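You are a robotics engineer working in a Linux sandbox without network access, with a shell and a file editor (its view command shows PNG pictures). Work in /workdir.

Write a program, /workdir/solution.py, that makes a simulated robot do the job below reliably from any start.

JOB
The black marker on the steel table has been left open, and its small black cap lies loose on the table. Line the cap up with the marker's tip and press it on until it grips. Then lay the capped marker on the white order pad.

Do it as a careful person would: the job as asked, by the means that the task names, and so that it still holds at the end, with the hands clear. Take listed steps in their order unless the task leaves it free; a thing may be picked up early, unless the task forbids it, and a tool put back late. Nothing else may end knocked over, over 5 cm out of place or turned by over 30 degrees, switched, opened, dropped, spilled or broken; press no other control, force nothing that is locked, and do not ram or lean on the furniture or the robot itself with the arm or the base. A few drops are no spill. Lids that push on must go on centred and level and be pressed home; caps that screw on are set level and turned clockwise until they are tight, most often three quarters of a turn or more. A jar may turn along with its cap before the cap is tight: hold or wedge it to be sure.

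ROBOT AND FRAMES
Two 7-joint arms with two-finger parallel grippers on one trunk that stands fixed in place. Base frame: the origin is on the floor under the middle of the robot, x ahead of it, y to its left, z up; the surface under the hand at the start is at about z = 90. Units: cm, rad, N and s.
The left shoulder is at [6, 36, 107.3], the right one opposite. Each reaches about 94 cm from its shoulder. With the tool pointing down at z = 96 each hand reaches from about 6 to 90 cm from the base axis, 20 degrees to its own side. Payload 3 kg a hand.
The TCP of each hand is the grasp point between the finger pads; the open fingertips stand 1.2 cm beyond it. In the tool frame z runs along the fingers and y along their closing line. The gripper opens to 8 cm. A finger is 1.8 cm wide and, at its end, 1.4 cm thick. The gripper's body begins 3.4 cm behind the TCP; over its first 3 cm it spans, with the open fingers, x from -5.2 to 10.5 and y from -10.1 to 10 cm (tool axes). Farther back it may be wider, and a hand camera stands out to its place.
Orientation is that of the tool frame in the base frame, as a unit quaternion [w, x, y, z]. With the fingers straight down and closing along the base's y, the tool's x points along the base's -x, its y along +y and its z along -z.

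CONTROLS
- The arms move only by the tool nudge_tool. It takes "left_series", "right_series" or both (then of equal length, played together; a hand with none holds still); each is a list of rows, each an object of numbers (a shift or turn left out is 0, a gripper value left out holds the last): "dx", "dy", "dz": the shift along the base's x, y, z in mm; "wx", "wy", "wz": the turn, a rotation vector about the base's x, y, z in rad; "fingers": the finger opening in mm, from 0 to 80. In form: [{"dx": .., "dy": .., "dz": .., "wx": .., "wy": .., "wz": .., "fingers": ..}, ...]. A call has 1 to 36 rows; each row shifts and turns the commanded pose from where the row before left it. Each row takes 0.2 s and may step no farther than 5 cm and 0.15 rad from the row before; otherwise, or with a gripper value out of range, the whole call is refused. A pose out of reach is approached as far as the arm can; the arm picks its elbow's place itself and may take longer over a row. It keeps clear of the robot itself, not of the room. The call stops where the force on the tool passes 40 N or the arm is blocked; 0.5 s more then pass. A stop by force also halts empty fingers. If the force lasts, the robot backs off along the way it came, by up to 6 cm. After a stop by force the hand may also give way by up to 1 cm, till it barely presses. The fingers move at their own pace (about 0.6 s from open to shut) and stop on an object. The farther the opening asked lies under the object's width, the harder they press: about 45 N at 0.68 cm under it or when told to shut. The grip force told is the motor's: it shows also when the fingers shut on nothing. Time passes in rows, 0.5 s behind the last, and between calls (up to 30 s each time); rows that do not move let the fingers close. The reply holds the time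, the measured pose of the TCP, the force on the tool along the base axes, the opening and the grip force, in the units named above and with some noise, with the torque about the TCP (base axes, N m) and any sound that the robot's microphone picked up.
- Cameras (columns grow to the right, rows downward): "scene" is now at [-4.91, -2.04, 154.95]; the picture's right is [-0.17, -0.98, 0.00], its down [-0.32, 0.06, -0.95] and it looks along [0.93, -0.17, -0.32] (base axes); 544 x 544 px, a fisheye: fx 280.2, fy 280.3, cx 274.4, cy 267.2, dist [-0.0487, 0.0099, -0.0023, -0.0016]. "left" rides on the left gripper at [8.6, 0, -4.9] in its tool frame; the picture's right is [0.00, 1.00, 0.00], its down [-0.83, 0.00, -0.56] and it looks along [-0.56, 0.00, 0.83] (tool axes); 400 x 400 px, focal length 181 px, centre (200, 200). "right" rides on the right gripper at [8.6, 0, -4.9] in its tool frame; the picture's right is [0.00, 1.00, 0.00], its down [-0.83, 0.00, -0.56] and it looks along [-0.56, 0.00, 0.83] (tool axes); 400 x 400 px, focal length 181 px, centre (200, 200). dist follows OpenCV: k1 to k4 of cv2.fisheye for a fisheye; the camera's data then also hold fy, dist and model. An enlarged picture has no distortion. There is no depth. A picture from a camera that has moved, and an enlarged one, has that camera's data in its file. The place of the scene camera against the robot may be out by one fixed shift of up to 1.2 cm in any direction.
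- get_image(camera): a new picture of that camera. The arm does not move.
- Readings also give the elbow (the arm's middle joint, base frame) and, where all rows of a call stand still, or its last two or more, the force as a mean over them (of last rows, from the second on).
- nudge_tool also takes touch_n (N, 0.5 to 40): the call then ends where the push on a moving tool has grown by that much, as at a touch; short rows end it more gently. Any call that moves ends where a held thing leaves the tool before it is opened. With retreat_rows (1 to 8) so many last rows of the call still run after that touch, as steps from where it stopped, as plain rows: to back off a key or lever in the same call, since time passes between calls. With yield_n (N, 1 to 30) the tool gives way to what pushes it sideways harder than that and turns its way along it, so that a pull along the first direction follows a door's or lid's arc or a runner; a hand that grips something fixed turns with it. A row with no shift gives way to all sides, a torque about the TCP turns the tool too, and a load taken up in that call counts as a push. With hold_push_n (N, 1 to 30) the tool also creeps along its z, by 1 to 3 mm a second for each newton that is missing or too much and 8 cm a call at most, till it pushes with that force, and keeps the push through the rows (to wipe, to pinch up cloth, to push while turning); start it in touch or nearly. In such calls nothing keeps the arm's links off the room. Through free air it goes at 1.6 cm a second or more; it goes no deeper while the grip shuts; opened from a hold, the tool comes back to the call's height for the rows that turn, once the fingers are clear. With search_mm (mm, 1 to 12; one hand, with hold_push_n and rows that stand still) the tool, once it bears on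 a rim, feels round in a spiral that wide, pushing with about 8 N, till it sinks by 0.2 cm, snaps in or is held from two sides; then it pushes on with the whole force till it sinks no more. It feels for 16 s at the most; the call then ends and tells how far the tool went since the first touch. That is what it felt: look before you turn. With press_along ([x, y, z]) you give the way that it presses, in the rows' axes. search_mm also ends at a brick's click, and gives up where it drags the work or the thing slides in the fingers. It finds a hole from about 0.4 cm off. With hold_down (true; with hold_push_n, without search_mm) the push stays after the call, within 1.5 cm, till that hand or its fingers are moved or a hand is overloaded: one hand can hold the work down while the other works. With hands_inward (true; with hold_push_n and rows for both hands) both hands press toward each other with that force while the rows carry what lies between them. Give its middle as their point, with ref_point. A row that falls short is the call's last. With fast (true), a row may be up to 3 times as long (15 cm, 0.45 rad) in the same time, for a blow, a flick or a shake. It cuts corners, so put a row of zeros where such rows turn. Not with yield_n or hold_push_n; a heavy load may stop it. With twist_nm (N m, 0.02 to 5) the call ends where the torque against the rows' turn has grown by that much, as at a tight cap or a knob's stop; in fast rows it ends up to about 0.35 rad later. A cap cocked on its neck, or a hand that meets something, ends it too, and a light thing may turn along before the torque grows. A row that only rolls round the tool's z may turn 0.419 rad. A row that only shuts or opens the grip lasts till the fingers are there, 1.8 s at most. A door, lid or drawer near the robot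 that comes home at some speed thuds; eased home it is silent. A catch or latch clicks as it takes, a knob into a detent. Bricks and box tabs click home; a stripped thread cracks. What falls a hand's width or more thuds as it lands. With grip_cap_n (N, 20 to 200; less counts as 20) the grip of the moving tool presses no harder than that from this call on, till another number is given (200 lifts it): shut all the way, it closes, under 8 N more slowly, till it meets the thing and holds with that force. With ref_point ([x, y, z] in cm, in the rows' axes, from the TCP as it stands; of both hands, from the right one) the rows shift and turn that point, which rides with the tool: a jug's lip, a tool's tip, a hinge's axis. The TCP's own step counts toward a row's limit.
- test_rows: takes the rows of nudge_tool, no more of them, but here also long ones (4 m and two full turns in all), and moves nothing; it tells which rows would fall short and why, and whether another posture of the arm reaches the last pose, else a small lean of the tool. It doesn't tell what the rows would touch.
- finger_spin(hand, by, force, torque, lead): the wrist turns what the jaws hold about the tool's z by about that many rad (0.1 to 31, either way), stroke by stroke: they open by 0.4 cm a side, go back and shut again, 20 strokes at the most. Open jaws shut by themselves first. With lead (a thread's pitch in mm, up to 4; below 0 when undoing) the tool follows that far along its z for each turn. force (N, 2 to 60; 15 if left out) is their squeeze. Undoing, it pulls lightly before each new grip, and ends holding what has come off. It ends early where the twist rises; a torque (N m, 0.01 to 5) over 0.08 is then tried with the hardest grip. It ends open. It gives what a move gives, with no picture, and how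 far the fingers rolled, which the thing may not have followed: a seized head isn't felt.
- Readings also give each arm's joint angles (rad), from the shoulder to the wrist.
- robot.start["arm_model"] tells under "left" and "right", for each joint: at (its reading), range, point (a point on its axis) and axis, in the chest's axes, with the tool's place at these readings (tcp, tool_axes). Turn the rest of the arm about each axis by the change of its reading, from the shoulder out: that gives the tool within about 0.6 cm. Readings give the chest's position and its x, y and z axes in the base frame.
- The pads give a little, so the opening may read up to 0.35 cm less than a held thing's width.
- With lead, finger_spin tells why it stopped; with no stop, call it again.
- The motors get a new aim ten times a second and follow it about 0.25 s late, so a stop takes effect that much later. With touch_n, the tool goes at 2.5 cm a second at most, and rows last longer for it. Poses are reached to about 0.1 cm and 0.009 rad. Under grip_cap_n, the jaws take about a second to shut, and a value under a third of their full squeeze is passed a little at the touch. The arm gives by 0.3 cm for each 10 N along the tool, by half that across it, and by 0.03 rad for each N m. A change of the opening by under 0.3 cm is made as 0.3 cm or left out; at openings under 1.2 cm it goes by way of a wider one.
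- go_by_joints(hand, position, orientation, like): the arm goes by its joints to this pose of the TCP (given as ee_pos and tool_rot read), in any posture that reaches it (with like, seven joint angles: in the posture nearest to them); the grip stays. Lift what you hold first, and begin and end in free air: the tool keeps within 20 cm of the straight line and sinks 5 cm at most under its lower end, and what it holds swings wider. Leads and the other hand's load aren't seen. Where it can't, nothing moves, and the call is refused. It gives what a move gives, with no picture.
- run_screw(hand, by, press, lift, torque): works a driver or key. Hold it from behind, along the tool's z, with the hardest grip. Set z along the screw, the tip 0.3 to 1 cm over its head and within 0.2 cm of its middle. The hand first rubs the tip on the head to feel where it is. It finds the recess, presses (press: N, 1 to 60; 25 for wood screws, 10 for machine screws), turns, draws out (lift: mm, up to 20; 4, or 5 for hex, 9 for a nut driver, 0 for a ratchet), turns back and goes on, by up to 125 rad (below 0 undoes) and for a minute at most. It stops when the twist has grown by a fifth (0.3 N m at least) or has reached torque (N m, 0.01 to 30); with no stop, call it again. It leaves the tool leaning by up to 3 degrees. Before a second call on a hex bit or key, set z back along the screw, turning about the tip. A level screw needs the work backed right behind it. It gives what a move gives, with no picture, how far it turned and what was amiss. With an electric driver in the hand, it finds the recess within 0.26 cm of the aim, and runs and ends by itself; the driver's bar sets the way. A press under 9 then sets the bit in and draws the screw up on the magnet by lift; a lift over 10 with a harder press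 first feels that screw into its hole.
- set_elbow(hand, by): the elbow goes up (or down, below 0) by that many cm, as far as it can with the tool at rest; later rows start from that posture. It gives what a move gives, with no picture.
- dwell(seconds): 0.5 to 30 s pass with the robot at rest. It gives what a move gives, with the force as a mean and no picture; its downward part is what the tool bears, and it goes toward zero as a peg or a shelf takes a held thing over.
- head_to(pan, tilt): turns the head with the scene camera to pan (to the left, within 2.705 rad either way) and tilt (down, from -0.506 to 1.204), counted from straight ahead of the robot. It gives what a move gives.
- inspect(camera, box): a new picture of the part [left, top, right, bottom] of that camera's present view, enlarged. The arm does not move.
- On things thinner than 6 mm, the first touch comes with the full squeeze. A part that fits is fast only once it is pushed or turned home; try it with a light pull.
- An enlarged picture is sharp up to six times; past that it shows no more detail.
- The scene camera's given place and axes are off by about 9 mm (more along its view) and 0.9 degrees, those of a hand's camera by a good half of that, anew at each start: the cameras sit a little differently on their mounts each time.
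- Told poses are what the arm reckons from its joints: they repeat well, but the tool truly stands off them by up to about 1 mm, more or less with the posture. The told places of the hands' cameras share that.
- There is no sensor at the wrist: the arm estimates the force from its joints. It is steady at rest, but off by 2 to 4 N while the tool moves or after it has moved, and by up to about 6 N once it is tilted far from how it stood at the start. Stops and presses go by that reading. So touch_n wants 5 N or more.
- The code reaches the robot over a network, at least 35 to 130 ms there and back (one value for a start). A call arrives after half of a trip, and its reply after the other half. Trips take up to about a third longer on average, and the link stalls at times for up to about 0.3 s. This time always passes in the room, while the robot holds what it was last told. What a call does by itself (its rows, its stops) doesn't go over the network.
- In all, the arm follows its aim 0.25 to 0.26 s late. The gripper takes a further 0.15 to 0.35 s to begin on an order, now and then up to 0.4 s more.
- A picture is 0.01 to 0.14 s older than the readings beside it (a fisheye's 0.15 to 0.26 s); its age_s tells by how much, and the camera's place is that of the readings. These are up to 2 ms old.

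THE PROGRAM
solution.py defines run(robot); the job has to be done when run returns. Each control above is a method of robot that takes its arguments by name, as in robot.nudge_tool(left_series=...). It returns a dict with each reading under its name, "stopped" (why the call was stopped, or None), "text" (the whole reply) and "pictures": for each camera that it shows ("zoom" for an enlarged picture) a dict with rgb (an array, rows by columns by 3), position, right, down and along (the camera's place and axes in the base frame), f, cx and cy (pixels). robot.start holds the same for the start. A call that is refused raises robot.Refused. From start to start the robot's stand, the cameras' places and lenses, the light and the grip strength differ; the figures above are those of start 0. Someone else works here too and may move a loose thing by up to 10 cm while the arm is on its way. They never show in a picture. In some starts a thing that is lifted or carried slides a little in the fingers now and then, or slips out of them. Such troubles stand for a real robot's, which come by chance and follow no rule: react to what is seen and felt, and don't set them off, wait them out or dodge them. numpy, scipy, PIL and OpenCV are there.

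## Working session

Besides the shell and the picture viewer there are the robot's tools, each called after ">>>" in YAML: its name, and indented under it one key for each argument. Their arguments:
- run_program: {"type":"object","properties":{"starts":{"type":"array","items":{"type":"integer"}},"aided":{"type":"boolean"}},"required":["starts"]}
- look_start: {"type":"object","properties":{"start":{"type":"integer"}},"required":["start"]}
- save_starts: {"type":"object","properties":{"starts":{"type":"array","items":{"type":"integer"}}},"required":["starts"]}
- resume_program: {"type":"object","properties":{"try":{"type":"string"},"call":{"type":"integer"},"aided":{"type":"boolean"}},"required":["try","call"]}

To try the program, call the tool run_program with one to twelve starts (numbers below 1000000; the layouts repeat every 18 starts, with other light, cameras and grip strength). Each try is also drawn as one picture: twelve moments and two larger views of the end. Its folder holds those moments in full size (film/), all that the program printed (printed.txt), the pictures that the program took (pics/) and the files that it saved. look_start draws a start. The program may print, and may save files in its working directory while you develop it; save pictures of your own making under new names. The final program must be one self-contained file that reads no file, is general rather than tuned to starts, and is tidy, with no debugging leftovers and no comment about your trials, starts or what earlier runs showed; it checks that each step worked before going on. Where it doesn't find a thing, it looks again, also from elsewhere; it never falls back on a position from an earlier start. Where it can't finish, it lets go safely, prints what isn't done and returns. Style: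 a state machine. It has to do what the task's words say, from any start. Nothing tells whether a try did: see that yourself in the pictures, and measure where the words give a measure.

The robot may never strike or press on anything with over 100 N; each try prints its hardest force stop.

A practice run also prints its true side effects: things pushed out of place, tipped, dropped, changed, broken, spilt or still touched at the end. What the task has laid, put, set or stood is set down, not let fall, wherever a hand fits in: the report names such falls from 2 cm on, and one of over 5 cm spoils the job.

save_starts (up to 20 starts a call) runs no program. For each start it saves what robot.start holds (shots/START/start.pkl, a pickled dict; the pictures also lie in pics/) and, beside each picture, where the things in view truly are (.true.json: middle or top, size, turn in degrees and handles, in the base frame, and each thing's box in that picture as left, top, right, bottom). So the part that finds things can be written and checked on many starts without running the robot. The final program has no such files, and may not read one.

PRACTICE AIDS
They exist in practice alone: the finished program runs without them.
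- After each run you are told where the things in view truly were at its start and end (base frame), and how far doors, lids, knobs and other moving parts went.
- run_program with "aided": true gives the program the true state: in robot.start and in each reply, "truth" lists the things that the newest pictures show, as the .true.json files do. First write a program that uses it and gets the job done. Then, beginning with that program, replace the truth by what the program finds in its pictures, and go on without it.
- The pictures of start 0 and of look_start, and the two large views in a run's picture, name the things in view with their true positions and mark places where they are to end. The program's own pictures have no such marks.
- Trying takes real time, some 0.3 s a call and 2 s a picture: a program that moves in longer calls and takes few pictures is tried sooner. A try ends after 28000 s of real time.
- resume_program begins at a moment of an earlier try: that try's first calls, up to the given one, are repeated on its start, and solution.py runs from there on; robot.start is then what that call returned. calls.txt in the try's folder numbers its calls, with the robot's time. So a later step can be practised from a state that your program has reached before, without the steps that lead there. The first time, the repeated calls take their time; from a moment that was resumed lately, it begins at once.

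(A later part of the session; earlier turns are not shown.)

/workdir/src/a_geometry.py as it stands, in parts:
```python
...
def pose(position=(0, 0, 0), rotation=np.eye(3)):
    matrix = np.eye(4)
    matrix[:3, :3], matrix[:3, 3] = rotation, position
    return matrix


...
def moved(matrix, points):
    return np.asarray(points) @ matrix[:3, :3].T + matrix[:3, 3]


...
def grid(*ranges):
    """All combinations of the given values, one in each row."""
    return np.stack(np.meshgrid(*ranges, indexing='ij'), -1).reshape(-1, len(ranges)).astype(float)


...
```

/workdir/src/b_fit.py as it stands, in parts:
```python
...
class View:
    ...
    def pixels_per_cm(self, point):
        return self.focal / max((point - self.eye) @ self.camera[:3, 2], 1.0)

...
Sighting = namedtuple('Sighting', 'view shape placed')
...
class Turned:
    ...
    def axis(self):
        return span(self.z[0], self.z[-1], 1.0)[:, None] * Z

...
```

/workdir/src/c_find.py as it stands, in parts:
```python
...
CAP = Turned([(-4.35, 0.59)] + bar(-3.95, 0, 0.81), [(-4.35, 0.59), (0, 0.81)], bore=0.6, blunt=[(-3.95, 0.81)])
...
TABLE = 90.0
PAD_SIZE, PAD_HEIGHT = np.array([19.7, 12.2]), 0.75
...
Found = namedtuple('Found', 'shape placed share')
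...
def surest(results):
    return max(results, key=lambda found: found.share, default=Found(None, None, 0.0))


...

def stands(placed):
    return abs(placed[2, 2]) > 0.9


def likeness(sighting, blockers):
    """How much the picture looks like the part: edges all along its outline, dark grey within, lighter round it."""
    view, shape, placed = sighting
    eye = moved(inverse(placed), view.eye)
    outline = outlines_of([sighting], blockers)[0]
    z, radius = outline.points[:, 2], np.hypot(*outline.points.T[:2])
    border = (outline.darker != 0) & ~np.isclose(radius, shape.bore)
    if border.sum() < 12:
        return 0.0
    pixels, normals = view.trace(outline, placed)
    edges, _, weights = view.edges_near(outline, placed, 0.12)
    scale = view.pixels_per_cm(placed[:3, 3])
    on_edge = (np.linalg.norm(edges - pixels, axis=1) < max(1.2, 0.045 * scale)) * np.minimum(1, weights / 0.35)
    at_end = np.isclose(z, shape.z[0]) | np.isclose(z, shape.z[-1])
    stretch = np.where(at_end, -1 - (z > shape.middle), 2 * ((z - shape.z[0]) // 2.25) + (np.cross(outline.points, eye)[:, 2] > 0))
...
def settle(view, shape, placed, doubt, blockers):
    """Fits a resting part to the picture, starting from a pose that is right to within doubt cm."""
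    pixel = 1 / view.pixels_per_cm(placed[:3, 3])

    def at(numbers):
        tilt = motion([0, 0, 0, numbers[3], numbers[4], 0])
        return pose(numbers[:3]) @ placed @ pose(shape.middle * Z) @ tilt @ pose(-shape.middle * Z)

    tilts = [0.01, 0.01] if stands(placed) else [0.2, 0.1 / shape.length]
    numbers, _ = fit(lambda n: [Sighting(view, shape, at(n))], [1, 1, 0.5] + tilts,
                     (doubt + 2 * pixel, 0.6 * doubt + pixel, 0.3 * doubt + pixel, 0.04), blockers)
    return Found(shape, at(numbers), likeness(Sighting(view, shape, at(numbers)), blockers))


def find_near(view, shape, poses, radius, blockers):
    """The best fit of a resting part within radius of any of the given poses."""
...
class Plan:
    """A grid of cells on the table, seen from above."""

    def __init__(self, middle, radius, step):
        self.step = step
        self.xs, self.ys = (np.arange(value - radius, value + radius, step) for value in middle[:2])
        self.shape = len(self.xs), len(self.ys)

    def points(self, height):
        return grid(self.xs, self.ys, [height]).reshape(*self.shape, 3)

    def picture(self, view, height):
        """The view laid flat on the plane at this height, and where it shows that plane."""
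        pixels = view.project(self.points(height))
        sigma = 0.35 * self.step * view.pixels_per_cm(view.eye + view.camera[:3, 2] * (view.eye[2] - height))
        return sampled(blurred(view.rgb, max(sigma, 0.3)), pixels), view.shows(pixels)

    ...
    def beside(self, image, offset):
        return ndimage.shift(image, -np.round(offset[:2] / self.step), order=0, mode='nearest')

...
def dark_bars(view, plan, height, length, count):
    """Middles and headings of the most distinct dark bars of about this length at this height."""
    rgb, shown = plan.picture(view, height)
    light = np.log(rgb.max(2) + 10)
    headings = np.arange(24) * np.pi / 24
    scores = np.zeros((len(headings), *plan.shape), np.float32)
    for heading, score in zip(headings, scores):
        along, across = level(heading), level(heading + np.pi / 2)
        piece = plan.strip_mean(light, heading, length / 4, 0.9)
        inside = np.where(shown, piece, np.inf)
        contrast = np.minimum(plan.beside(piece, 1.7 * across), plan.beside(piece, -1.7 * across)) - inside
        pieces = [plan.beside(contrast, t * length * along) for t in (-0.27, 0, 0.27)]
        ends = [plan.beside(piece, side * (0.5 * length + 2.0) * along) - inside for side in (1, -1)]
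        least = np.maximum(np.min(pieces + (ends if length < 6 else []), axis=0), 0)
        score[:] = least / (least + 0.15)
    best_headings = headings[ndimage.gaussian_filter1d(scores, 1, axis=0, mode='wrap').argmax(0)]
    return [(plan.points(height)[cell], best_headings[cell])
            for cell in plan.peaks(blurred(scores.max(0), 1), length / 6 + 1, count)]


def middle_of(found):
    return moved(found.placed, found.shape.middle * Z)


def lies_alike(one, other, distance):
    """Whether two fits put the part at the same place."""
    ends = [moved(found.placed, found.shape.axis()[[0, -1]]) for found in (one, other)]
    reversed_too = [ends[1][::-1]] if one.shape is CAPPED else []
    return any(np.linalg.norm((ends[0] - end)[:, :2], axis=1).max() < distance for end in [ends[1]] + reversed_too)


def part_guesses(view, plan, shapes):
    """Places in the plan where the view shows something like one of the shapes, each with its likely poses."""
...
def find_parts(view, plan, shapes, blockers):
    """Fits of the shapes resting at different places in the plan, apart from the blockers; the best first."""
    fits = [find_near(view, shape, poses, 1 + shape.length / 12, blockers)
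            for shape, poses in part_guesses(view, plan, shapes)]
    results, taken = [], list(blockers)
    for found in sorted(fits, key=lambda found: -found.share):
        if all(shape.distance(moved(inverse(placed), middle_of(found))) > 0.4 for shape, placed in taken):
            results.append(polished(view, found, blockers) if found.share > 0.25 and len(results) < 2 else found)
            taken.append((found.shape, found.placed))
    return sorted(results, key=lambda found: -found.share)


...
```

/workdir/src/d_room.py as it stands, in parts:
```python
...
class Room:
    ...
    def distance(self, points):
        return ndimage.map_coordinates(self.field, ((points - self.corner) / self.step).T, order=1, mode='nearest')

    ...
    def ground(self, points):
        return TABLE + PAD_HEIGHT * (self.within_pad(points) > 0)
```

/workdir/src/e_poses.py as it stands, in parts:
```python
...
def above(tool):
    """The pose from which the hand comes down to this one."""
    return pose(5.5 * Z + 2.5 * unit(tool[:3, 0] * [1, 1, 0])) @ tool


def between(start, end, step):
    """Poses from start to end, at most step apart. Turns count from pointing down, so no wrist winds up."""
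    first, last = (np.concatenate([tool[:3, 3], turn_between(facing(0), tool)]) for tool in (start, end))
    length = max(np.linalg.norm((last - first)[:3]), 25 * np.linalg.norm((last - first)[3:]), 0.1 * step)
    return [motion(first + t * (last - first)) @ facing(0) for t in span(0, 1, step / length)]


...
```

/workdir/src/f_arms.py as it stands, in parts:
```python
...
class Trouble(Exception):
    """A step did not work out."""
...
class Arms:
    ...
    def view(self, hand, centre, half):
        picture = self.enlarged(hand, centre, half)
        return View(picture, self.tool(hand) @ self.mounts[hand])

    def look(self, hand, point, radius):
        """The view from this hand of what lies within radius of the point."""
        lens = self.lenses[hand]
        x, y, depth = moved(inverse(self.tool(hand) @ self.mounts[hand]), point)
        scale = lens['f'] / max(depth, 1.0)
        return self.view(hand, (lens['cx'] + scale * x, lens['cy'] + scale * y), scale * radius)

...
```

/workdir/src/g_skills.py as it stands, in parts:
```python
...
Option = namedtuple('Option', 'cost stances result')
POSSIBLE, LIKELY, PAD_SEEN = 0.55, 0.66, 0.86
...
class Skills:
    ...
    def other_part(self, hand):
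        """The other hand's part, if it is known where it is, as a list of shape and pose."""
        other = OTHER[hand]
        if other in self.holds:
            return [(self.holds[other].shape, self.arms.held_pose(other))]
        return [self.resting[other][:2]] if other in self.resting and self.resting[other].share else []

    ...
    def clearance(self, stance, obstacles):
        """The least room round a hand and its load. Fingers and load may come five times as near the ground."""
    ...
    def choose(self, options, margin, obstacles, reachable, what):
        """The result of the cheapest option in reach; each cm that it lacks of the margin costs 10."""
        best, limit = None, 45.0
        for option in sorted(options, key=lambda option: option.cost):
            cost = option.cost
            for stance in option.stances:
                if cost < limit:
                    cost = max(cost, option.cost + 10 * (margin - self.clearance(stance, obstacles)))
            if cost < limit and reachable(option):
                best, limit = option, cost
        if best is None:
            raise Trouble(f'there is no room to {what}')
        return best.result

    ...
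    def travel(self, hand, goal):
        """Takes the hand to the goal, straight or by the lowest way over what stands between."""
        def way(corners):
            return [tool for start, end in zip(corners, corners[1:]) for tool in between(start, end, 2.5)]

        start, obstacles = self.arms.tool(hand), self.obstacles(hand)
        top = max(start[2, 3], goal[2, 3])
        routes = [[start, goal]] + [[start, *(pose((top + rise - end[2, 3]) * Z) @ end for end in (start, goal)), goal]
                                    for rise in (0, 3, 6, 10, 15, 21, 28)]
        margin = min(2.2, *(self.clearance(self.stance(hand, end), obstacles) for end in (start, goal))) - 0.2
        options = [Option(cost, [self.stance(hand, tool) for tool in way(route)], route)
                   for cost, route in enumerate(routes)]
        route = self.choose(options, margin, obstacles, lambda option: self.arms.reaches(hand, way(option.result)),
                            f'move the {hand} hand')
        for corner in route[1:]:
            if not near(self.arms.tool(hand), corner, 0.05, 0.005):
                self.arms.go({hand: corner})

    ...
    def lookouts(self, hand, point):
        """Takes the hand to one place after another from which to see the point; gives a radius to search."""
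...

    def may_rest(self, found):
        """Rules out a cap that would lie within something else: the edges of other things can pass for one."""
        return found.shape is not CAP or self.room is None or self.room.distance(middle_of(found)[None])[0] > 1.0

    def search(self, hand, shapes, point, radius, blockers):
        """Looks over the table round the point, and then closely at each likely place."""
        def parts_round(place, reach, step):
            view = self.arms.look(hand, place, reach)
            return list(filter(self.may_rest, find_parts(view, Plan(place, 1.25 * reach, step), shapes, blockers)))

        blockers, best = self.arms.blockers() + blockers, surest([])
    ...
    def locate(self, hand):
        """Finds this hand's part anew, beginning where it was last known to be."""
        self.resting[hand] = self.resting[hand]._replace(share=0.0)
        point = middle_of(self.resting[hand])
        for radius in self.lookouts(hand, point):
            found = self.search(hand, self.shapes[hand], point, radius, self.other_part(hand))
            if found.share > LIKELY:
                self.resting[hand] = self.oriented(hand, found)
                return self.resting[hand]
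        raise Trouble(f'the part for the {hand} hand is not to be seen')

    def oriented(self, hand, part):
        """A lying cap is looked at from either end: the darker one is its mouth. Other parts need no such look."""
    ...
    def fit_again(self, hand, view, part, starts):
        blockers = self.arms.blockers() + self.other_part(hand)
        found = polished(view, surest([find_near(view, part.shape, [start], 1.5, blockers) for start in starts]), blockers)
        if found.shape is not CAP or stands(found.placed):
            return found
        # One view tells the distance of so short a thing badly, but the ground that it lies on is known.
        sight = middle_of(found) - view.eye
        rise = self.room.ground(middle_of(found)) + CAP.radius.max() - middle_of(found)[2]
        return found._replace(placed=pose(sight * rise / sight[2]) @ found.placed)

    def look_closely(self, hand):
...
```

```bash
cd /workdir && sed -i 's/^for r in sorted(rows.*/for r in sorted([r for r in rows if 56<r[2][0]<90 and abs(r[2][1])<30 and r[8]>3.2 and r[4]>0.5],key=lambda r:-r[7]): print(*r[:5],"min %.1f q25 %.1f med %.1f off %.1f"%r[5:])/' t_loc.py && python t_loc.py | tail -n +14 | cut -c1-110; cat src/b_fit.py | sed -n 95,242p
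```

```text
019_start10 131 [64.92 12.17 93.63] 0 0.51 min 5.3 q25 7.2 med 8.5 off 3.3
015_start3 172 [69.94  8.95 90.28] 114 0.6 min 0.9 q25 2.7 med 3.2 off 23.5
015_start2 14 [69.75 12.51 90.02] -66 0.62 min -0.5 q25 2.6 med 3.1 off 22.0
015_start2 14 [70.51 16.04 88.66] 114 0.57 min 0.6 q25 1.2 med 1.7 off 25.6
020_start101 143 [ 87.02 -27.73  92.02] -151 0.55 min -1.2 q25 0.4 med 1.7 off 19.7
020_start101 118 [ 87.13 -27.81  91.83] -152 0.57 min -1.2 q25 0.4 med 1.6 off 19.8
020_start101 74 [ 71.5  -14.1   92.15] -149 0.56 min -1.0 q25 -0.6 med 1.5 off 3.5
020_start101 133 [ 70.96 -14.3   92.6 ] -149 0.59 min -0.9 q25 -0.4 med 1.2 off 4.1
020_start101 73 [ 70.88 -14.33  92.6 ] -149 0.64 min -0.9 q25 -0.4 med 1.2 off 4.1
020_start101 109 [ 70.82 -14.36  92.66] -149 0.6 min -0.9 q25 -0.4 med 1.2 off 4.2
020_start101 108 [ 70.92 -14.34  92.5 ] -149 0.59 min -1.0 q25 -0.4 med 1.2 off 4.1
019_start16 10 [ 89.03 -26.97  92.  ] 29 0.53 min -1.6 q25 -0.5 med 1.2 off 26.4
015_start2 10 [ 89.26 -27.59  91.63] 30 0.54 min -1.4 q25 0.5 med 0.9 off 26.9
020_start101 72 [ 69.65 -14.63  94.07] -149 0.64 min -0.6 q25 -0.2 med 0.9 off 5.4
019_start15 350 [ 86.95 -28.52  91.49] 32 0.73 min -1.4 q25 -0.5 med 0.7 off 30.8
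020_start101 134 [ 68.04 -15.49  94.25] -150 0.61 min -0.6 q25 -0.2 med 0.5 off 7.2
020_start101 135 [ 68.87 -15.17  93.76] -150 0.56 min -0.7 q25 -0.4 med 0.3 off 6.3
020_start111 10 [ 74.35 -22.65  88.28] -10 0.51 min -1.3 q25 -0.9 med 0.2 off 9.6
020_start105 10 [ 89.29 -27.49  91.42] 34 0.51 min -1.6 q25 -0.7 med -0.0 off 26.9
020_start109 60 [ 75.52 -16.27  94.24] 170 0.54 min -1.2 q25 -0.4 med -0.0 off 9.6
019_start15 351 [ 70.94 -16.25  94.33] 170 0.57 min -1.1 q25 -0.7 med -0.3 off 10.7
020_start101 132 [ 67.16 -16.64  91.44] -151 0.52 min -1.0 q25 -0.7 med -0.4 off 8.5
020_start106 10 [ 87.93 -28.16  91.57] -151 0.52 min -1.4 q25 -0.8 med -0.5 off 26.4
020_start111 10 [ 73.98 -22.89  84.66] 171 0.71 min -1.4 q25 -1.0 med -0.5 off 9.6
020_start101 175 [ 62.95 -18.57  90.47] -154 0.58 min -0.8 q25 -0.6 med -0.6 off 13.1
018_start3 59 [ 76.   -24.37  85.01] 171 0.62 min -1.4 q25 -0.8 med -0.6 off 16.9
020_start101 72 [ 69.22 -15.77  90.74] 27 0.53 min -1.1 q25 -0.8 med -0.7 off 6.3
020_start109 10 [ 66.1  -19.91  90.81] -155 0.55 min -1.1 q25 -0.9 med -0.7 off 13.3
017_start3 10 [ 61.27 -24.74  91.3 ] -155 0.51 min -1.0 q25 -0.9 med -0.7 off 13.0
015_start3 367 [ 61.21 -24.82  90.11] -154 0.55 min -1.1 q25 -0.8 med -0.8 off 13.1
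019_start9 10 [ 63.16 -24.1   90.62] -154 0.53 min -1.1 q25 -0.9 med -0.8 off 11.4
020_start101 107 [ 68.16 -16.51  90.3 ] 27 0.6 min -1.3 q25 -1.0 med -0.8 off 7.6
020_start106 65 [ 72.86 -16.94  92.49] -10 0.62 min -1.5 q25 -1.0 med -0.8 off 13.5
015_start3 331 [ 63.71 -23.95  90.31] -152 0.51 min -1.4 q25 -1.1 med -0.9 off 11.0
020_start101 132 [ 69.1  -16.15  89.69] 27 0.59 min -1.4 q25 -1.1 med -0.9 off 6.6
020_start108 10 [ 63.34 -23.88  90.05] -152 0.58 min -1.5 q25 -1.2 med -0.9 off 11.1
020_start105 63 [ 72.62 -16.99  92.74] -10 0.6 min -1.3 q25 -1.0 med -0.9 off 8.8
020_start101 100 [ 65.06 -18.24  90.81] -150 0.54 min -1.5 q25 -1.2 med -1.0 off 11.1
020_start105 63 [ 63.73 -19.02  90.57] -154 0.52 min -1.4 q25 -1.1 med -1.0 off 16.1
020_start105 61 [ 63.8  -19.06  90.44] -154 0.61 min -1.4 q25 -1.1 med -1.0 off 16.0
015_start3 258 [ 62.9  -24.47  89.86] -154 0.51 min -1.4 q25 -1.2 med -1.0 off 11.8
020_start105 91 [ 70.13 -16.71  92.15] 170 0.51 min -1.4 q25 -1.2 med -1.0 off 9.9
020_start101 101 [ 63.19 -19.09  91.02] -154 0.53 min -1.4 q25 -1.1 med -1.0 off 13.2
020_start105 90 [ 72.99 -18.58  86.82] 170 0.55 min -1.6 q25 -1.2 med -1.1 off 10.4
020_start100 10 [ 67.4  -19.33  90.47] -154 0.53 min -1.9 q25 -1.3 med -1.1 off 12.0
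019_start15 350 [ 73.75 -18.5   86.12] 170 0.65 min -1.7 q25 -1.3 med -1.1 off 14.3
020_start101 65 [ 63.67 -18.99  90.57] -153 0.55 min -1.3 q25 -1.2 med -1.1 off 12.7
020_start108 11 [ 72.57 -22.3   87.49] 170 0.52 min -1.7 q25 -1.2 med -1.1 off 8.5
018_start3 10 [ 73.64 -22.79  87.76] -10 0.65 min -1.6 q25 -1.5 med -1.1 off 9.4
020_start101 125 [ 63.68 -19.07  90.45] -154 0.58 min -1.4 q25 -1.3 med -1.1 off 12.7
020_start101 126 [ 63.39 -19.17  90.61] -154 0.54 min -1.5 q25 -1.3 med -1.1 off 13.0
018_start3 57 [ 72.91 -23.19  87.81] 171 0.61 min -1.5 q25 -1.4 med -1.2 off 13.9
020_start108 10 [ 74.33 -22.71  86.55] -10 0.74 min -1.8 q25 -1.4 med -1.2 off 9.6
020_start106 63 [ 73.53 -18.43  86.41] 170 0.65 min -1.5 q25 -1.3 med -1.2 off 15.0
015_start3 183 [ 72.88 -22.62  87.67] 171 0.64 min -1.8 q25 -1.5 med -1.2 off 8.9
015_start3 331 [ 73.21 -22.55  88.82] -9 0.64 min -1.7 q25 -1.4 med -1.2 off 8.9
020_start101 66 [ 63.88 -19.41  89.51] -154 0.51 min -1.6 q25 -1.5 med -1.3 off 12.8
015_start3 258 [ 72.28 -22.42  88.81] 172 0.6 min -1.6 q25 -1.4 med -1.3 off 8.5
019_start9 10 [ 73.58 -22.9   87.37] -9 0.66 min -1.6 q25 -1.5 med -1.3 off 9.4
015_start3 10 [ 73.4  -22.67  88.61] -10 0.65 min -1.7 q25 -1.4 med -1.3 off 9.1
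015_start2 59 [ 73.16 -18.36  86.74] 171 0.54 min -1.5 q25 -1.4 med -1.3 off 15.1
017_start3 10 [ 73.45 -22.68  88.66] -10 0.63 min -1.9 q25 -1.6 med -1.5 off 9.2
015_start3 241 [89.25 18.29 92.17] -4 0.58 min -9.0 q25 -6.6 med -3.2 off 38.4
015_start3 239 [89.24 18.17 90.94] 177 0.66 min -9.0 q25 -6.6 med -3.3 off 38.3
015_start3 177 [88.99 18.36 92.5 ] -4 0.51 min -8.9 q25 -6.8 med -3.5 off 38.3
015_start2 184 [79.53 24.2  90.96] -123 0.51 min -7.7 q25 -6.5 med -5.3 off 19.5
015_start3 237 [82.17 11.25 89.11] 147 0.54 min -7.4 q25 -6.6 med -6.0 off 28.8
        return pixels + normals * offset[:, None], normals, quality[best] * self.shows(pixels)


Sighting = namedtuple('Sighting', 'view shape placed')


def outlines_of(sightings, blockers=()):
    """The visible outline of each sighting; the others in its view and the blockers may hide parts."""
    outlines = []
    for sighting in sightings:
        others = [(other.shape, other.placed) for other in sightings
                  if other.view is sighting.view and other is not sighting]
        outline = sighting.shape.outline(moved(inverse(sighting.placed), sighting.view.eye))
        points = moved(sighting.placed, outline.points)
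        seen = sighting.view.shows(sighting.view.project(points))
        rays = points[:, None] + unit(sighting.view.eye - points)[:, None] * span(0.2, 9, 0.25)[:, None]
        for shape, placed in others + list(blockers):
            seen &= ~shape.contains(moved(inverse(placed), rays), 0.04).any(1)
        outlines.append(Outline(*(part[seen] for part in outline)))
    return outlines


def fit(sightings_at, spread, reaches, blockers=(), start=0.0):
    """Finds the numbers for which sightings_at(numbers) lies on the pictures' edges.

    spread says how far from zero each number is expected, and reaches how far edges are sought in each
    round. Also returns, for each sighting, the share of its outline that found an edge.
    """
    spread = np.asarray(spread, float)
    numbers = np.zeros(len(spread)) + start
    for reach in reaches:
        sightings = sightings_at(numbers)
        outlines = outlines_of(sightings, blockers)
        used = [k for k, outline in enumerate(outlines) if len(outline.points) >= 5]
        if not used:
            return numbers, np.zeros(len(sightings))
        edges = [sightings[k].view.edges_near(outlines[k], sightings[k].placed, reach) for k in used]
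        owner = np.concatenate([np.full(len(outlines[k].points), k) for k in used])
        targets, normals, weights = (np.concatenate(part) for part in zip(*edges))
        scale = np.array([max(0.7, 0.25 * reach * s.view.pixels_per_cm(s.placed[:3, 3])) for s in sightings])[owner]

        def misses(values):
            now = sightings_at(values)
            pixels = [now[k].view.project(moved(now[k].placed, outlines[k].points)) for k in used]
            return ((np.concatenate(pixels) - targets) * normals).sum(1) / scale

        miss = misses(numbers)
        slopes = np.column_stack([(misses(numbers + step) - miss) / 0.01 for step in 0.01 * np.diag(spread)])
        change = np.zeros(len(spread))
        for _ in range(6):
            weighted = slopes.T * (0.5 * weights / (1 + (miss + slopes @ change) ** 2 / 2))
            change = -np.linalg.solve(weighted @ slopes + np.eye(len(spread)), weighted @ miss + numbers / spread)
        numbers = numbers + change * spread
    on_edge = (np.abs(misses(numbers)) < 1.8) * np.minimum(1, weights / 0.4)
    return numbers, np.array([on_edge[owner == k].mean() if k in used else 0.0 for k in range(len(sightings))])


# ---------------------------------------------------------------------------------------------
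# Shapes
# ---------------------------------------------------------------------------------------------
class Turned:
    """A body of revolution about its z axis, given as (z, radius) from the rear end to the working end.

    Its rings show as lines wherever they are in view, its blunt rings only against the background.
    """

    def __init__(self, profile, rings, bore=0.0, blunt=()):
        self.z, self.radius = np.array(profile, float).T
        self.bore = bore
        self.length = float(self.z[-1] - self.z[0])
        self.middle = (self.z[0] + self.z[-1]) / 2
        sides = []
        for (z0, r0), (z1, r1) in zip(profile, profile[1:]):
            count = int((z1 - z0) / 0.16)
            sides += [(z0 + (z1 - z0) * t, r0 + (r1 - r0) * t, (r1 - r0) / (z1 - z0))
                      for t in (np.arange(count) + 0.5) / max(count, 1)]
        self.sides = np.array(sides)
        self.rings = np.array([(z, r, angle, (z, r) not in blunt) for z, r in [*rings, *blunt, (self.z[-1], bore)]
                               for angle in np.linspace(0, 2 * np.pi, int((72 if r == bore else 36) * r), endpoint=False)])

    def contains(self, points, margin=0.0):
        z = points[..., 2]
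        within = (z > self.z[0] - margin) & (z < self.z[-1] + margin)
        return within & (np.hypot(points[..., 0], points[..., 1]) < np.interp(z, self.z, self.radius) + margin)

    def axis(self):
        return span(self.z[0], self.z[-1], 1.0)[:, None] * Z

    def distance(self, points):
        nearest = np.clip(points[..., 2:], self.z[0], self.z[-1]) * Z
        return np.linalg.norm(points - nearest, axis=-1) - self.radius.max()

    def outline(self, eye):
        z, radius, slope = np.tile(self.sides, (2, 1)).T
        cosine = (radius + slope * (eye[2] - z)) / max(np.hypot(eye[0], eye[1]), 1e-3)
        angle = heading_of(eye) + np.repeat([1, -1], len(self.sides)) * np.arccos(np.clip(cosine, -1, 1))
        points = np.column_stack([radius * np.cos(angle), radius * np.sin(angle), z])[np.abs(cosine) < 1]
        along = np.column_stack([slope * np.cos(angle), slope * np.sin(angle), z * 0 + 1])[np.abs(cosine) < 1]
        z, radius, angle, sharp = self.rings.T
        on_ring = np.append(np.zeros(len(points), bool), sharp > 0)
        points = np.vstack([points, np.column_stack([radius * np.cos(angle), radius * np.sin(angle), z])])
        along = np.vstack([along, np.column_stack([-np.sin(angle), np.cos(angle), z * 0])])
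        to_eye = unit(eye - points)
        across = unit(np.cross(along, to_eye))
        depths = 0.05 * np.arange(1, 36) + 0.004 * np.arange(1, 36) ** 2
        rays = points[:, None] + to_eye[:, None] * np.concatenate([depths, [0], -depths])[:, None]
        ahead, behind = (self.contains(rays + side * across[:, None]).any(1) for side in (0.06, -0.06))
        hidden = self.contains(rays[:, :len(depths)], -0.015).any(1)
        clear = ~hidden & (np.linalg.norm(np.cross(unit(along), to_eye), axis=1) > 0.25)
        seen = clear & (on_ring | (ahead != behind))
        on_bore = on_ring & np.isclose(np.hypot(*points.T[:2]), self.bore)
        darker = np.where(on_bore, np.sign((across * points)[:, :2].sum(1)), behind.astype(int) - ahead)
        return Outline(points[seen], across[seen], darker[seen])


class Lines:
    """Straight edges, each given as start, end, the direction across it and which side is darker."""

    def __init__(self, lines, step):
        parts = [(np.add(start, t * np.subtract(end, start)), across, darker) for start, end, across, darker in lines
                 for t in np.linspace(0, 1, int(np.linalg.norm(np.subtract(end, start)) / step) + 1)]
        self.edges = Outline(*(np.array(part, float) for part in zip(*parts)))

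    def contains(self, points, margin=0.0):
        return np.zeros(points.shape[:-1], bool)

    def outline(self, eye):
        return self.edges


class Boxes:
    """A solid made of boxes, each given as its ranges in x, y and z."""

    def __init__(self, boxes):
        self.boxes = np.array(boxes, float)

    def distance(self, points):
        gaps = [np.maximum(np.abs(points - box.mean(1)) - np.ptp(box, axis=1) / 2, 0) for box in self.boxes]
        return np.min([np.linalg.norm(gap, axis=-1) for gap in gaps], axis=0)

    def contains(self, points, margin=0.0):
        return self.distance(points) <= margin

    def surface(self, step):
        points = [(grid(*(span(low, high, step) for low, high in box)), box) for box in self.boxes]
        return np.vstack([p[np.isclose(p[:, :, None], box).any((1, 2))] for p, box in points])
```

```bash
cd /workdir && cp -r src /tmp/src_020 && python - <<'EOF'
import re
def sub(f,a,b):
    s=open(f).read(); assert s.count(a)==1,(f,a,s.count(a)); open(f,'w').write(s.replace(a,b))
c='src/c_find.py'
sub(c,'''def stands(placed):
    return abs(placed[2, 2]) > 0.9

''','''def stands(placed):
    return abs(placed[2, 2]) > 0.9


def middle_of(found):
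    return moved(found.placed, found.shape.middle * Z)


def ground_under(found):
    return middle_of(found)[2] - (found.shape.length / 2 if stands(found.placed) else found.shape.radius.max())


def set_on(ground, found, eye):
    """The part moved along the line of sight until it rests at this height."""
    sight = middle_of(found) - eye
    return found._replace(placed=pose(sight * (ground - ground_under(found)) / sight[2]) @ found.placed)

''')
sub(c,'''def middle_of(found):
    return moved(found.placed, found.shape.middle * Z)


def lies_alike''','''def lies_alike''')
sub(c,'''    pixel = 1 / view.pixels_per_cm(placed[:3, 3])

    def at''','''    start = Found(shape, placed, 0.0)
    placed = set_on(np.clip(ground_under(start), TABLE - 0.3, TABLE + PAD_HEIGHT + 0.3), start, view.eye).placed
    pixel = 1 / view.pixels_per_cm(placed[:3, 3])

    def at''')
sub(c,'''    return Found(shape, at(numbers), likeness(Sighting(view, shape, at(numbers)), blockers))
''','''    found = Found(shape, at(numbers), likeness(Sighting(view, shape, at(numbers)), blockers))
    off_the_table = abs(ground_under(found) - TABLE - PAD_HEIGHT / 2)
    return found._replace(share=found.share * np.interp(off_the_table, [1.3, 4], [1, 0.6]))
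''')
sub(c,'''    """A grid of cells on the table, seen from above."""

    def __init__(self, middle, radius, step):
        self.step = step
''','''    """A grid of cells on the table, seen from above, and the room if it has been mapped."""

    def __init__(self, middle, radius, step, room=None):
        self.step, self.room = step, room
''')
sub(c,'''    def picture(self, view, height):''','''    def credit(self, points):
        """Less than 1 for points within other things, whose edges can pass for a part."""
        distance = np.ones(points.shape[:-1]) if self.room is None else self.room.distance(points)
        return np.interp(distance, [-0.3, 1], [0.68, 1])

    def picture(self, view, height):''')
sub(c,'''    light = np.log(rgb.max(2) + 10)
    headings = np.arange(24)''','''    light, credit = np.log(rgb.max(2) + 10), plan.credit(plan.points(height)) ** 4
    headings = np.arange(24)''')
sub(c,'''        pieces = [plan.beside(contrast, t''','''        pieces = [plan.beside(credit * contrast, t''')
sub(c,'''    fits = [find_near(view, shape, poses, 1 + shape.length / 12, blockers)
            for shape, poses in part_guesses(view, plan, shapes)]
    results, taken = [], list(blockers)
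    for found in sorted(fits, key=lambda found: -found.share):''','''    def merit(found):
        return found.share * np.percentile(plan.credit(moved(found.placed, found.shape.axis())), 25)

    fits = [find_near(view, shape, poses, 1 + shape.length / 12, blockers)
            for shape, poses in part_guesses(view, plan, shapes)]
    results, taken = [], list(blockers)
    for found in sorted(fits, key=merit, reverse=True):''')
sub(c,'''    return sorted(results, key=lambda found: -found.share)''','''    return [found._replace(share=merit(found)) for found in sorted(results, key=merit, reverse=True)]''')
sub('src/d_room.py','''        return ndimage.map_coordinates(self.field, ((points - self.corner) / self.step).T, order=1, mode='nearest')''',
'''        cells = np.moveaxis((points - self.corner) / self.step, -1, 0)
        return ndimage.map_coordinates(self.field, cells, order=1, mode='nearest')''')
g='src/g_skills.py'
sub(g,'''    def may_rest(self, found):
        """Rules out a cap that would lie within something else: the edges of other things can pass for one."""
        return found.shape is not CAP or self.room is None or self.room.distance(middle_of(found)[None])[0] > 1.0

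''','')
sub(g,'''            view = self.arms.look(hand, place, reach)
            return list(filter(self.may_rest, find_parts(view, Plan(place, 1.25 * reach, step), shapes, blockers)))
''','''            plan = Plan(place, 1.25 * reach, step, self.room)
            return find_parts(self.arms.look(hand, place, reach), plan, shapes, blockers)
''')
sub(g,'''        point = middle_of(self.resting[hand])
        for radius in self.lookouts(hand, point):
            found = self.search(hand, self.shapes[hand], point, radius, self.other_part(hand))
            if found.share > LIKELY:
                self.resting[hand] = self.oriented(hand, found)
                return self.resting[hand]
        raise Trouble(f'the part for the {hand} hand is not to be seen')
''','''        point, best = middle_of(self.resting[hand]), surest([])
        for radius in self.lookouts(hand, point):
            best = surest([best, self.search(hand, self.shapes[hand], point, radius, self.other_part(hand))])
            if best.share > LIKELY:
                break
        if best.share < POSSIBLE:
            raise Trouble(f'the part for the {hand} hand is not to be seen')
        self.resting[hand] = self.oriented(hand, best)
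        return self.resting[hand]
''')
sub(g,'''        sight = middle_of(found) - view.eye
        rise = self.room.ground(middle_of(found)) + CAP.radius.max() - middle_of(found)[2]
        return found._replace(placed=pose(sight * rise / sight[2]) @ found.placed)
''','''        return set_on(self.room.ground(middle_of(found)), found, view.eye)
''')
sub(g,'''        """The result of the cheapest option in reach; each cm that it lacks of the margin costs 10."""
        best, limit = None, 45.0
        for option in sorted(options, key=lambda option: option.cost):
            cost = option.cost
            for stance in option.stances:
                if cost < limit:
                    cost = max(cost, option.cost + 10 * (margin - self.clearance(stance, obstacles)))
            if cost''','''        """The result of the cheapest option in reach. Each cm that it lacks of the margin costs 10, and it is
        ruled out if it all but touches something."""
        best, limit = None, np.inf
        for option in sorted(options, key=lambda option: option.cost):
            cost = option.cost
            for stance in option.stances:
                if cost < limit:
                    room = self.clearance(stance, obstacles)
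                    cost = max(cost, option.cost + 10 * (margin - room)) if room > 0.5 * margin - 0.7 else np.inf
            if cost''')
sub(g,'''        """Takes the hand to the goal, straight or by the lowest way over what stands between."""''',
'''        """Takes the hand to the goal, straight or by the shortest way over or in front of what stands between."""''')
sub(g,'''        routes = [[start, goal]] + [[start, *(pose((top + rise - end[2, 3]) * Z) @ end for end in (start, goal)), goal]
                                    for rise in (0, 3, 6, 10, 15, 21, 28)]
        margin = min(2.2, *(self.clearance(self.stance(hand, end), obstacles) for end in (start, goal))) - 0.2
        options = [Option(cost, [self.stance(hand, tool) for tool in way(route)], route)
                   for cost, route in enumerate(routes)]
''','''        routes = [(0, [start, goal])]
        for rise, back in grid([0, 3, 6, 10, 15, 21, 28], [0, 3, 6, 10, 15]):
            corners = [pose((-back, 0, top + rise - end[2, 3])) @ end for end in (start, goal)]
            over_the_edge = (hand in self.holds) * max(0, self.room.front + 3 - min(end[0, 3] for end in corners))
            routes.append((1 + 0.25 * rise + 0.3 * back + over_the_edge, [start, *corners, goal]))
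        margin = min(2.2, *(self.clearance(self.stance(hand, end), obstacles) for end in (start, goal))) - 0.2
        options = [Option(cost, [self.stance(hand, tool) for tool in way(route)], route) for cost, route in routes]
''')
EOF
cat src/a_geometry.py; sed -n 1,94p src/b_fit.py; cat src/d_held.py
```

```text
"""Caps the open marker and lays it on the order pad.

The left hand takes the cap and the right hand the marker. Every position comes from the cameras:
the outlines of the parts are fitted to the edges in the pictures, and what stands around them is
mapped by stereo. The state machine is the class Job at the end.

Units are cm, rad and N; a pose is a 4 x 4 matrix.
"""
from collections import Counter, namedtuple
from contextlib import suppress
from copy import copy
from enum import Enum, auto
from functools import lru_cache

import cv2
import numpy as np
from scipy import ndimage
from scipy.spatial import cKDTree
from scipy.spatial.transform import Rotation

# ---------------------------------------------------------------------------------------------
# Poses
# ---------------------------------------------------------------------------------------------
X, Y, Z = np.eye(3)


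def unit(vectors):
    return vectors / np.maximum(np.linalg.norm(vectors, axis=-1, keepdims=True), 1e-9)


def pose(position=(0, 0, 0), rotation=np.eye(3)):
    matrix = np.eye(4)
    matrix[:3, :3], matrix[:3, 3] = rotation, position
    return matrix


def turn(vector):
    return pose(rotation=Rotation.from_rotvec(vector).as_matrix())


def motion(six):
    """A shift by the first three numbers with a turn by the last three."""
    return pose(six[:3]) @ turn(six[3:6])


def aimed(position, z_axis, x_axis):
    """The pose with this z axis whose x axis comes nearest to the given one."""
    z_axis = unit(np.asarray(z_axis, float))
    x_axis = unit(x_axis - z_axis * (x_axis @ z_axis))
    return pose(position, np.column_stack([x_axis, np.cross(z_axis, x_axis), z_axis]))


def level(heading):
    return np.array([np.cos(heading), np.sin(heading), 0.0])


def heading_of(vector):
    return np.arctan2(vector[1], vector[0])


def inverse(matrix):
    return pose(-matrix[:3, :3].T @ matrix[:3, 3], matrix[:3, :3].T)


def moved(matrix, points):
    return np.asarray(points) @ matrix[:3, :3].T + matrix[:3, 3]


def turn_between(start, end):
    return Rotation.from_matrix(end[:3, :3] @ start[:3, :3].T).as_rotvec()


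def near(one, other, distance, angle):
    return (np.linalg.norm(one[:3, 3] - other[:3, 3]) < distance
            and np.linalg.norm(turn_between(one, other)) < angle)


def grid(*ranges):
    """All combinations of the given values, one in each row."""
    return np.stack(np.meshgrid(*ranges, indexing='ij'), -1).reshape(-1, len(ranges)).astype(float)


def span(low, high, step):
    return np.linspace(low, high, int(np.ceil((high - low) / step - 1e-6)) + 1)


# ---------------------------------------------------------------------------------------------
# Pictures, and the fitting of outlines to them
# ---------------------------------------------------------------------------------------------
Outline = namedtuple('Outline', 'points across darker')
Outline.__doc__ = """Points on edges, the directions across them, and whether the side behind is darker (1),
brighter (-1) or either (0)."""


def blurred(image, sigma):
    return cv2.GaussianBlur(image, (0, 0), sigma)


def sampled(image, pixels):
    """The image's values at these places (any array of column, row); zero outside it."""
    flat = pixels.reshape(-1, 2).astype(np.float32)
    rows = np.pad(flat, ((0, 1000 - len(flat) % 1000), (0, 0))).reshape(-1, 1000, 2)
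    values = cv2.remap(image, rows, None, cv2.INTER_LINEAR)
    return values.reshape(-1, *image.shape[2:])[:len(flat)].reshape(pixels.shape[:-1] + image.shape[2:])


class View:
    """One picture and the pose of the camera that took it."""

    def __init__(self, picture, camera):
        self.camera = camera
        self.focal = picture['f']
        self.centre = np.array([picture['cx'], picture['cy']]) - 0.5
        self.rgb = blurred(np.asarray(picture['rgb'], np.float32)[..., :3], 0.9)
        self.size = np.array(self.rgb.shape[1::-1])
        self.grey = self.rgb.mean(2)
        d_row, d_column = np.gradient(self.rgb, axis=(0, 1))
        energy = (d_row ** 2 + d_column ** 2).mean(2)
        self.noise = max(0.3, np.sqrt(np.percentile(energy, 35)))
        slopes = np.dstack([d_column.mean(2), d_row.mean(2)]) * np.sqrt(energy)[..., None]
        directions = np.dstack([(d_column ** 2 - d_row ** 2).mean(2), 2 * (d_column * d_row).mean(2), slopes])
        self.directions = directions / (energy + (2 + 2 * self.noise) ** 2)[..., None]
        self.softened = {}

    @property
    def eye(self):
        return self.camera[:3, 3]

    def project(self, points):
        local = (points - self.eye) @ self.camera[:3, :3]
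        return self.centre + self.focal * local[..., :2] / np.maximum(local[..., 2:], 0.5)

    def shows(self, pixels, border=3):
        return ((pixels > border) & (pixels < self.size - 1 - border)).all(-1)

    def pixels_per_cm(self, point):
        return self.focal / max((point - self.eye) @ self.camera[:3, 2], 1.0)

    def trace(self, outline, placed):
        """Where a placed outline lies in the picture, and its normals there."""
        points = moved(placed, outline.points)
        across = outline.across @ placed[:3, :3].T
        along = unit(np.cross(across, points - self.eye))
        pixels = self.project(points)
        normals = unit(self.project(points + 0.01 * along) - pixels) @ [[0, 1], [-1, 0]]
        outward = ((self.project(points + 0.01 * across) - pixels) * normals).sum(-1, keepdims=True)
        return pixels, normals * np.sign(outward)

    def support(self, outline, placed, shifts, slack):
        """For each shift of the outline, how well edges of the same direction run within slack cm of it."""
        if not len(outline.points):
            return np.zeros(len(shifts))
        points = moved(placed, outline.points)
        sigma = max(1, round(slack * self.pixels_per_cm(points.mean(0))))
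        if sigma not in self.softened:
            soft = blurred(self.directions, sigma) - 0.7 * blurred(self.directions, 3 * sigma)
            self.softened[sigma] = soft * np.sqrt(sigma)
        nx, ny = self.trace(outline, placed)[1].T
        found = sampled(self.softened[sigma], self.project(points + shifts[:, None]))
        wanted = np.column_stack([nx * nx - ny * ny, 2 * nx * ny, outline.darker * nx, outline.darker * ny])
        return (found * wanted).sum(2).mean(1)

    def edges_near(self, outline, placed, reach):
        """For each point of the outline, the best edge within reach cm: pixel, normal and weight."""
        pixels, normals = self.trace(outline, placed)
        reach = max(2.5, reach * self.pixels_per_cm(moved(placed, outline.points.mean(0))))
        steps = np.arange(-int(reach) - 3, int(reach) + 4)
        beside = (normals @ [[0, 1], [-1, 0]])[:, None, None] * np.array([-3, -1.5, 0, 1.5, 3])[:, None]
        places = (pixels[:, None] + normals[:, None] * steps[:, None])[:, :, None] + beside
        profile = sampled(self.rgb, places).mean(2)
        slope = (profile[:, 2:] - profile[:, :-2]) / 2
        strength = np.sqrt((slope ** 2).mean(2))
        before, peak, after = strength[:, :-2], strength[:, 1:-1], strength[:, 2:]
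        steps = steps[2:-2]
        quality = peak / (peak + 1.5 + 2 * self.noise) * (peak >= before) * (peak > after)
        quality *= (peak > 0.5 + self.noise) & self.shows(places[:, 2:-2, 2])
        quality *= np.where(slope[:, 1:-1].mean(2) * outline.darker[:, None] < 0, 0.5, 1.0)
        best = np.arange(len(pixels)), (quality * np.exp(-0.7 * (steps / reach) ** 2)).argmax(1)
        bend = np.minimum(before[best] - 2 * peak[best] + after[best], -1e-6)
        offset = steps[best[1]] + np.clip(0.5 * (before[best] - after[best]) / bend, -0.5, 0.5)
# ---------------------------------------------------------------------------------------------
# Measuring how the parts sit in the hands
# ---------------------------------------------------------------------------------------------
Hold = namedtuple('Hold', 'shape grip')
Hold.__doc__ = """A held part and its pose in the tool frame."""


def likely_grips(views, tool, hold, blockers, play):
    """Roughly where a held part may sit: between the pads it can slide, by up to play cm, and pivot.

    Gives the two likeliest grips and then the likeliest one without a pivot.
    """
    along, slack = hold.grip[:3, 2], max(0.04, play / 20)
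    steps = grid(span(-play, play, slack), span(-0.2, 0.2, 0.1), span(-play / 2, play / 2, slack))
    shifts = steps @ np.array([along, Y, np.cross(along, Y)]) @ tool[:3, :3].T

    def guess(pivot):
        grip = turn(pivot * Y) @ hold.grip
        sightings = [Sighting(view, hold.shape, tool @ grip) for view in views]
        support, shift = best_shift(sightings, shifts, slack, blockers)
        return support - 0.3 * abs(pivot) / hold.shape.length, pose(shift @ tool[:3, :3]) @ grip

    guesses = [guess(pivot) for pivot in span(-0.25 * play, 0.25 * play, 0.25 / hold.shape.length)]
    scores = np.array([score for score, _ in guesses])
    peaks = [guesses[k] for k in np.flatnonzero(scores == ndimage.maximum_filter1d(scores, 3))]
    return [grip for _, grip in leading(peaks, 2) + [guess(0.0)]]


def registered(view, parts, blockers):
    """The view with its camera shifted sideways so that parts whose poses are known lie on their pictures."""
    view = copy(view)
    for radius, slack in ((4.5, 0.15), (0.5, 0.04)):
        shifts = grid(*[span(-radius, radius, slack)] * 2) @ view.camera[:3, :2].T
        shift = best_shift([Sighting(view, *part) for part in parts], shifts, slack, blockers)[1]
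        view.camera = pose(-shift) @ view.camera
    return view


Measure = namedtuple('Measure', 'score shares holds places errors views')
Measure.__doc__ = """A fit of both held parts: the share of each outline that each view bears out, the holds, the
poses of the parts, and how far the two hands and the scene camera stand off their told poses."""


def fit_holds(views, tools, holds, blockers, errors=np.zeros(18)):
    """Fits both held parts to the pictures of the two hands' cameras and, last, the scene camera."""
    frame = pose((tools[0] + tools[1])[:3, 3] / 2, views[2].camera[:3, :3])

    def state(numbers):
        motions = [motion(six) for six in numbers.reshape(-1, 6)]
        offsets = [frame @ error @ inverse(frame) for error in motions[2:]]
        now = [hold._replace(grip=slide @ hold.grip) for hold, slide in zip(holds, motions)]
        return now, [offset @ tool @ hold.grip for offset, tool, hold in zip(offsets, tools, now)], offsets

    def sightings_at(numbers):
        _, places, offsets = state(numbers)
        return [Sighting(view, hold.shape, inverse(offset) @ placed)
                for view, offset in zip(views, offsets) for hold, placed in zip(holds, places)]

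    slide, hand, head = [0.3, 0.05, 0.3, 0.008, 0.04, 0.008], [0.1] * 3 + [0.004] * 3, [0.2, 0.2, 1.0] + [0.014] * 3
    numbers, shares = fit(sightings_at, 2 * slide + 2 * hand + head, (0.2, 0.14, 0.1, 0.07, 0.05, 0.04, 0.03),
                          blockers, np.append(np.zeros(12), errors))
    return Measure(np.sqrt(shares).sum(), shares.reshape(3, 2), *state(numbers)[:2], numbers[12:], views)


def measure_holds(views, tools, holds, blockers, play):
    """Where the cap and the marker sit in the hands: the best fit from many starts."""
    def with_marker(grip):
        scene = registered(views[2], [(CAP, tools[0] @ cap.grip), (MARKER, tools[1] @ grip)], blockers)
        return fit_holds([*views[:2], scene], tools, [cap, Hold(MARKER, grip)], blockers)

    def with_cap(grip, errors):
        return fit_holds(best.views, tools, [Hold(CAP, grip), best.holds[1]], blockers, errors)

    cap, marker = holds
    grips = likely_grips(views[:2], tools[1], marker, blockers + [(CAP, tools[0] @ cap.grip)], play)
    best, = leading(map(with_marker, grips + [marker.grip]), 1)
    grips = likely_grips(best.views, tools[0], cap, blockers + [(MARKER, tools[1] @ best.holds[1].grip)], play / 2)
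    best, = leading([best] + [with_cap(grip, np.zeros(18)) for grip in grips], 1)
    for _ in range(3):
        score, grip = best.score, best.holds[0].grip
        pivoted = [with_cap(grip @ turn(pivot * X), best.errors) for pivot in (-0.1, -0.05, 0.05, 0.1)]
        shifted = [with_cap(grip, best.errors + side * shift) for shift in 0.25 * np.eye(3, 18) for side in (1, -1)]
        best, = leading([best] + pivoted + shifted, 1)
        if best.score < score + 0.04:
            break
    return best
```

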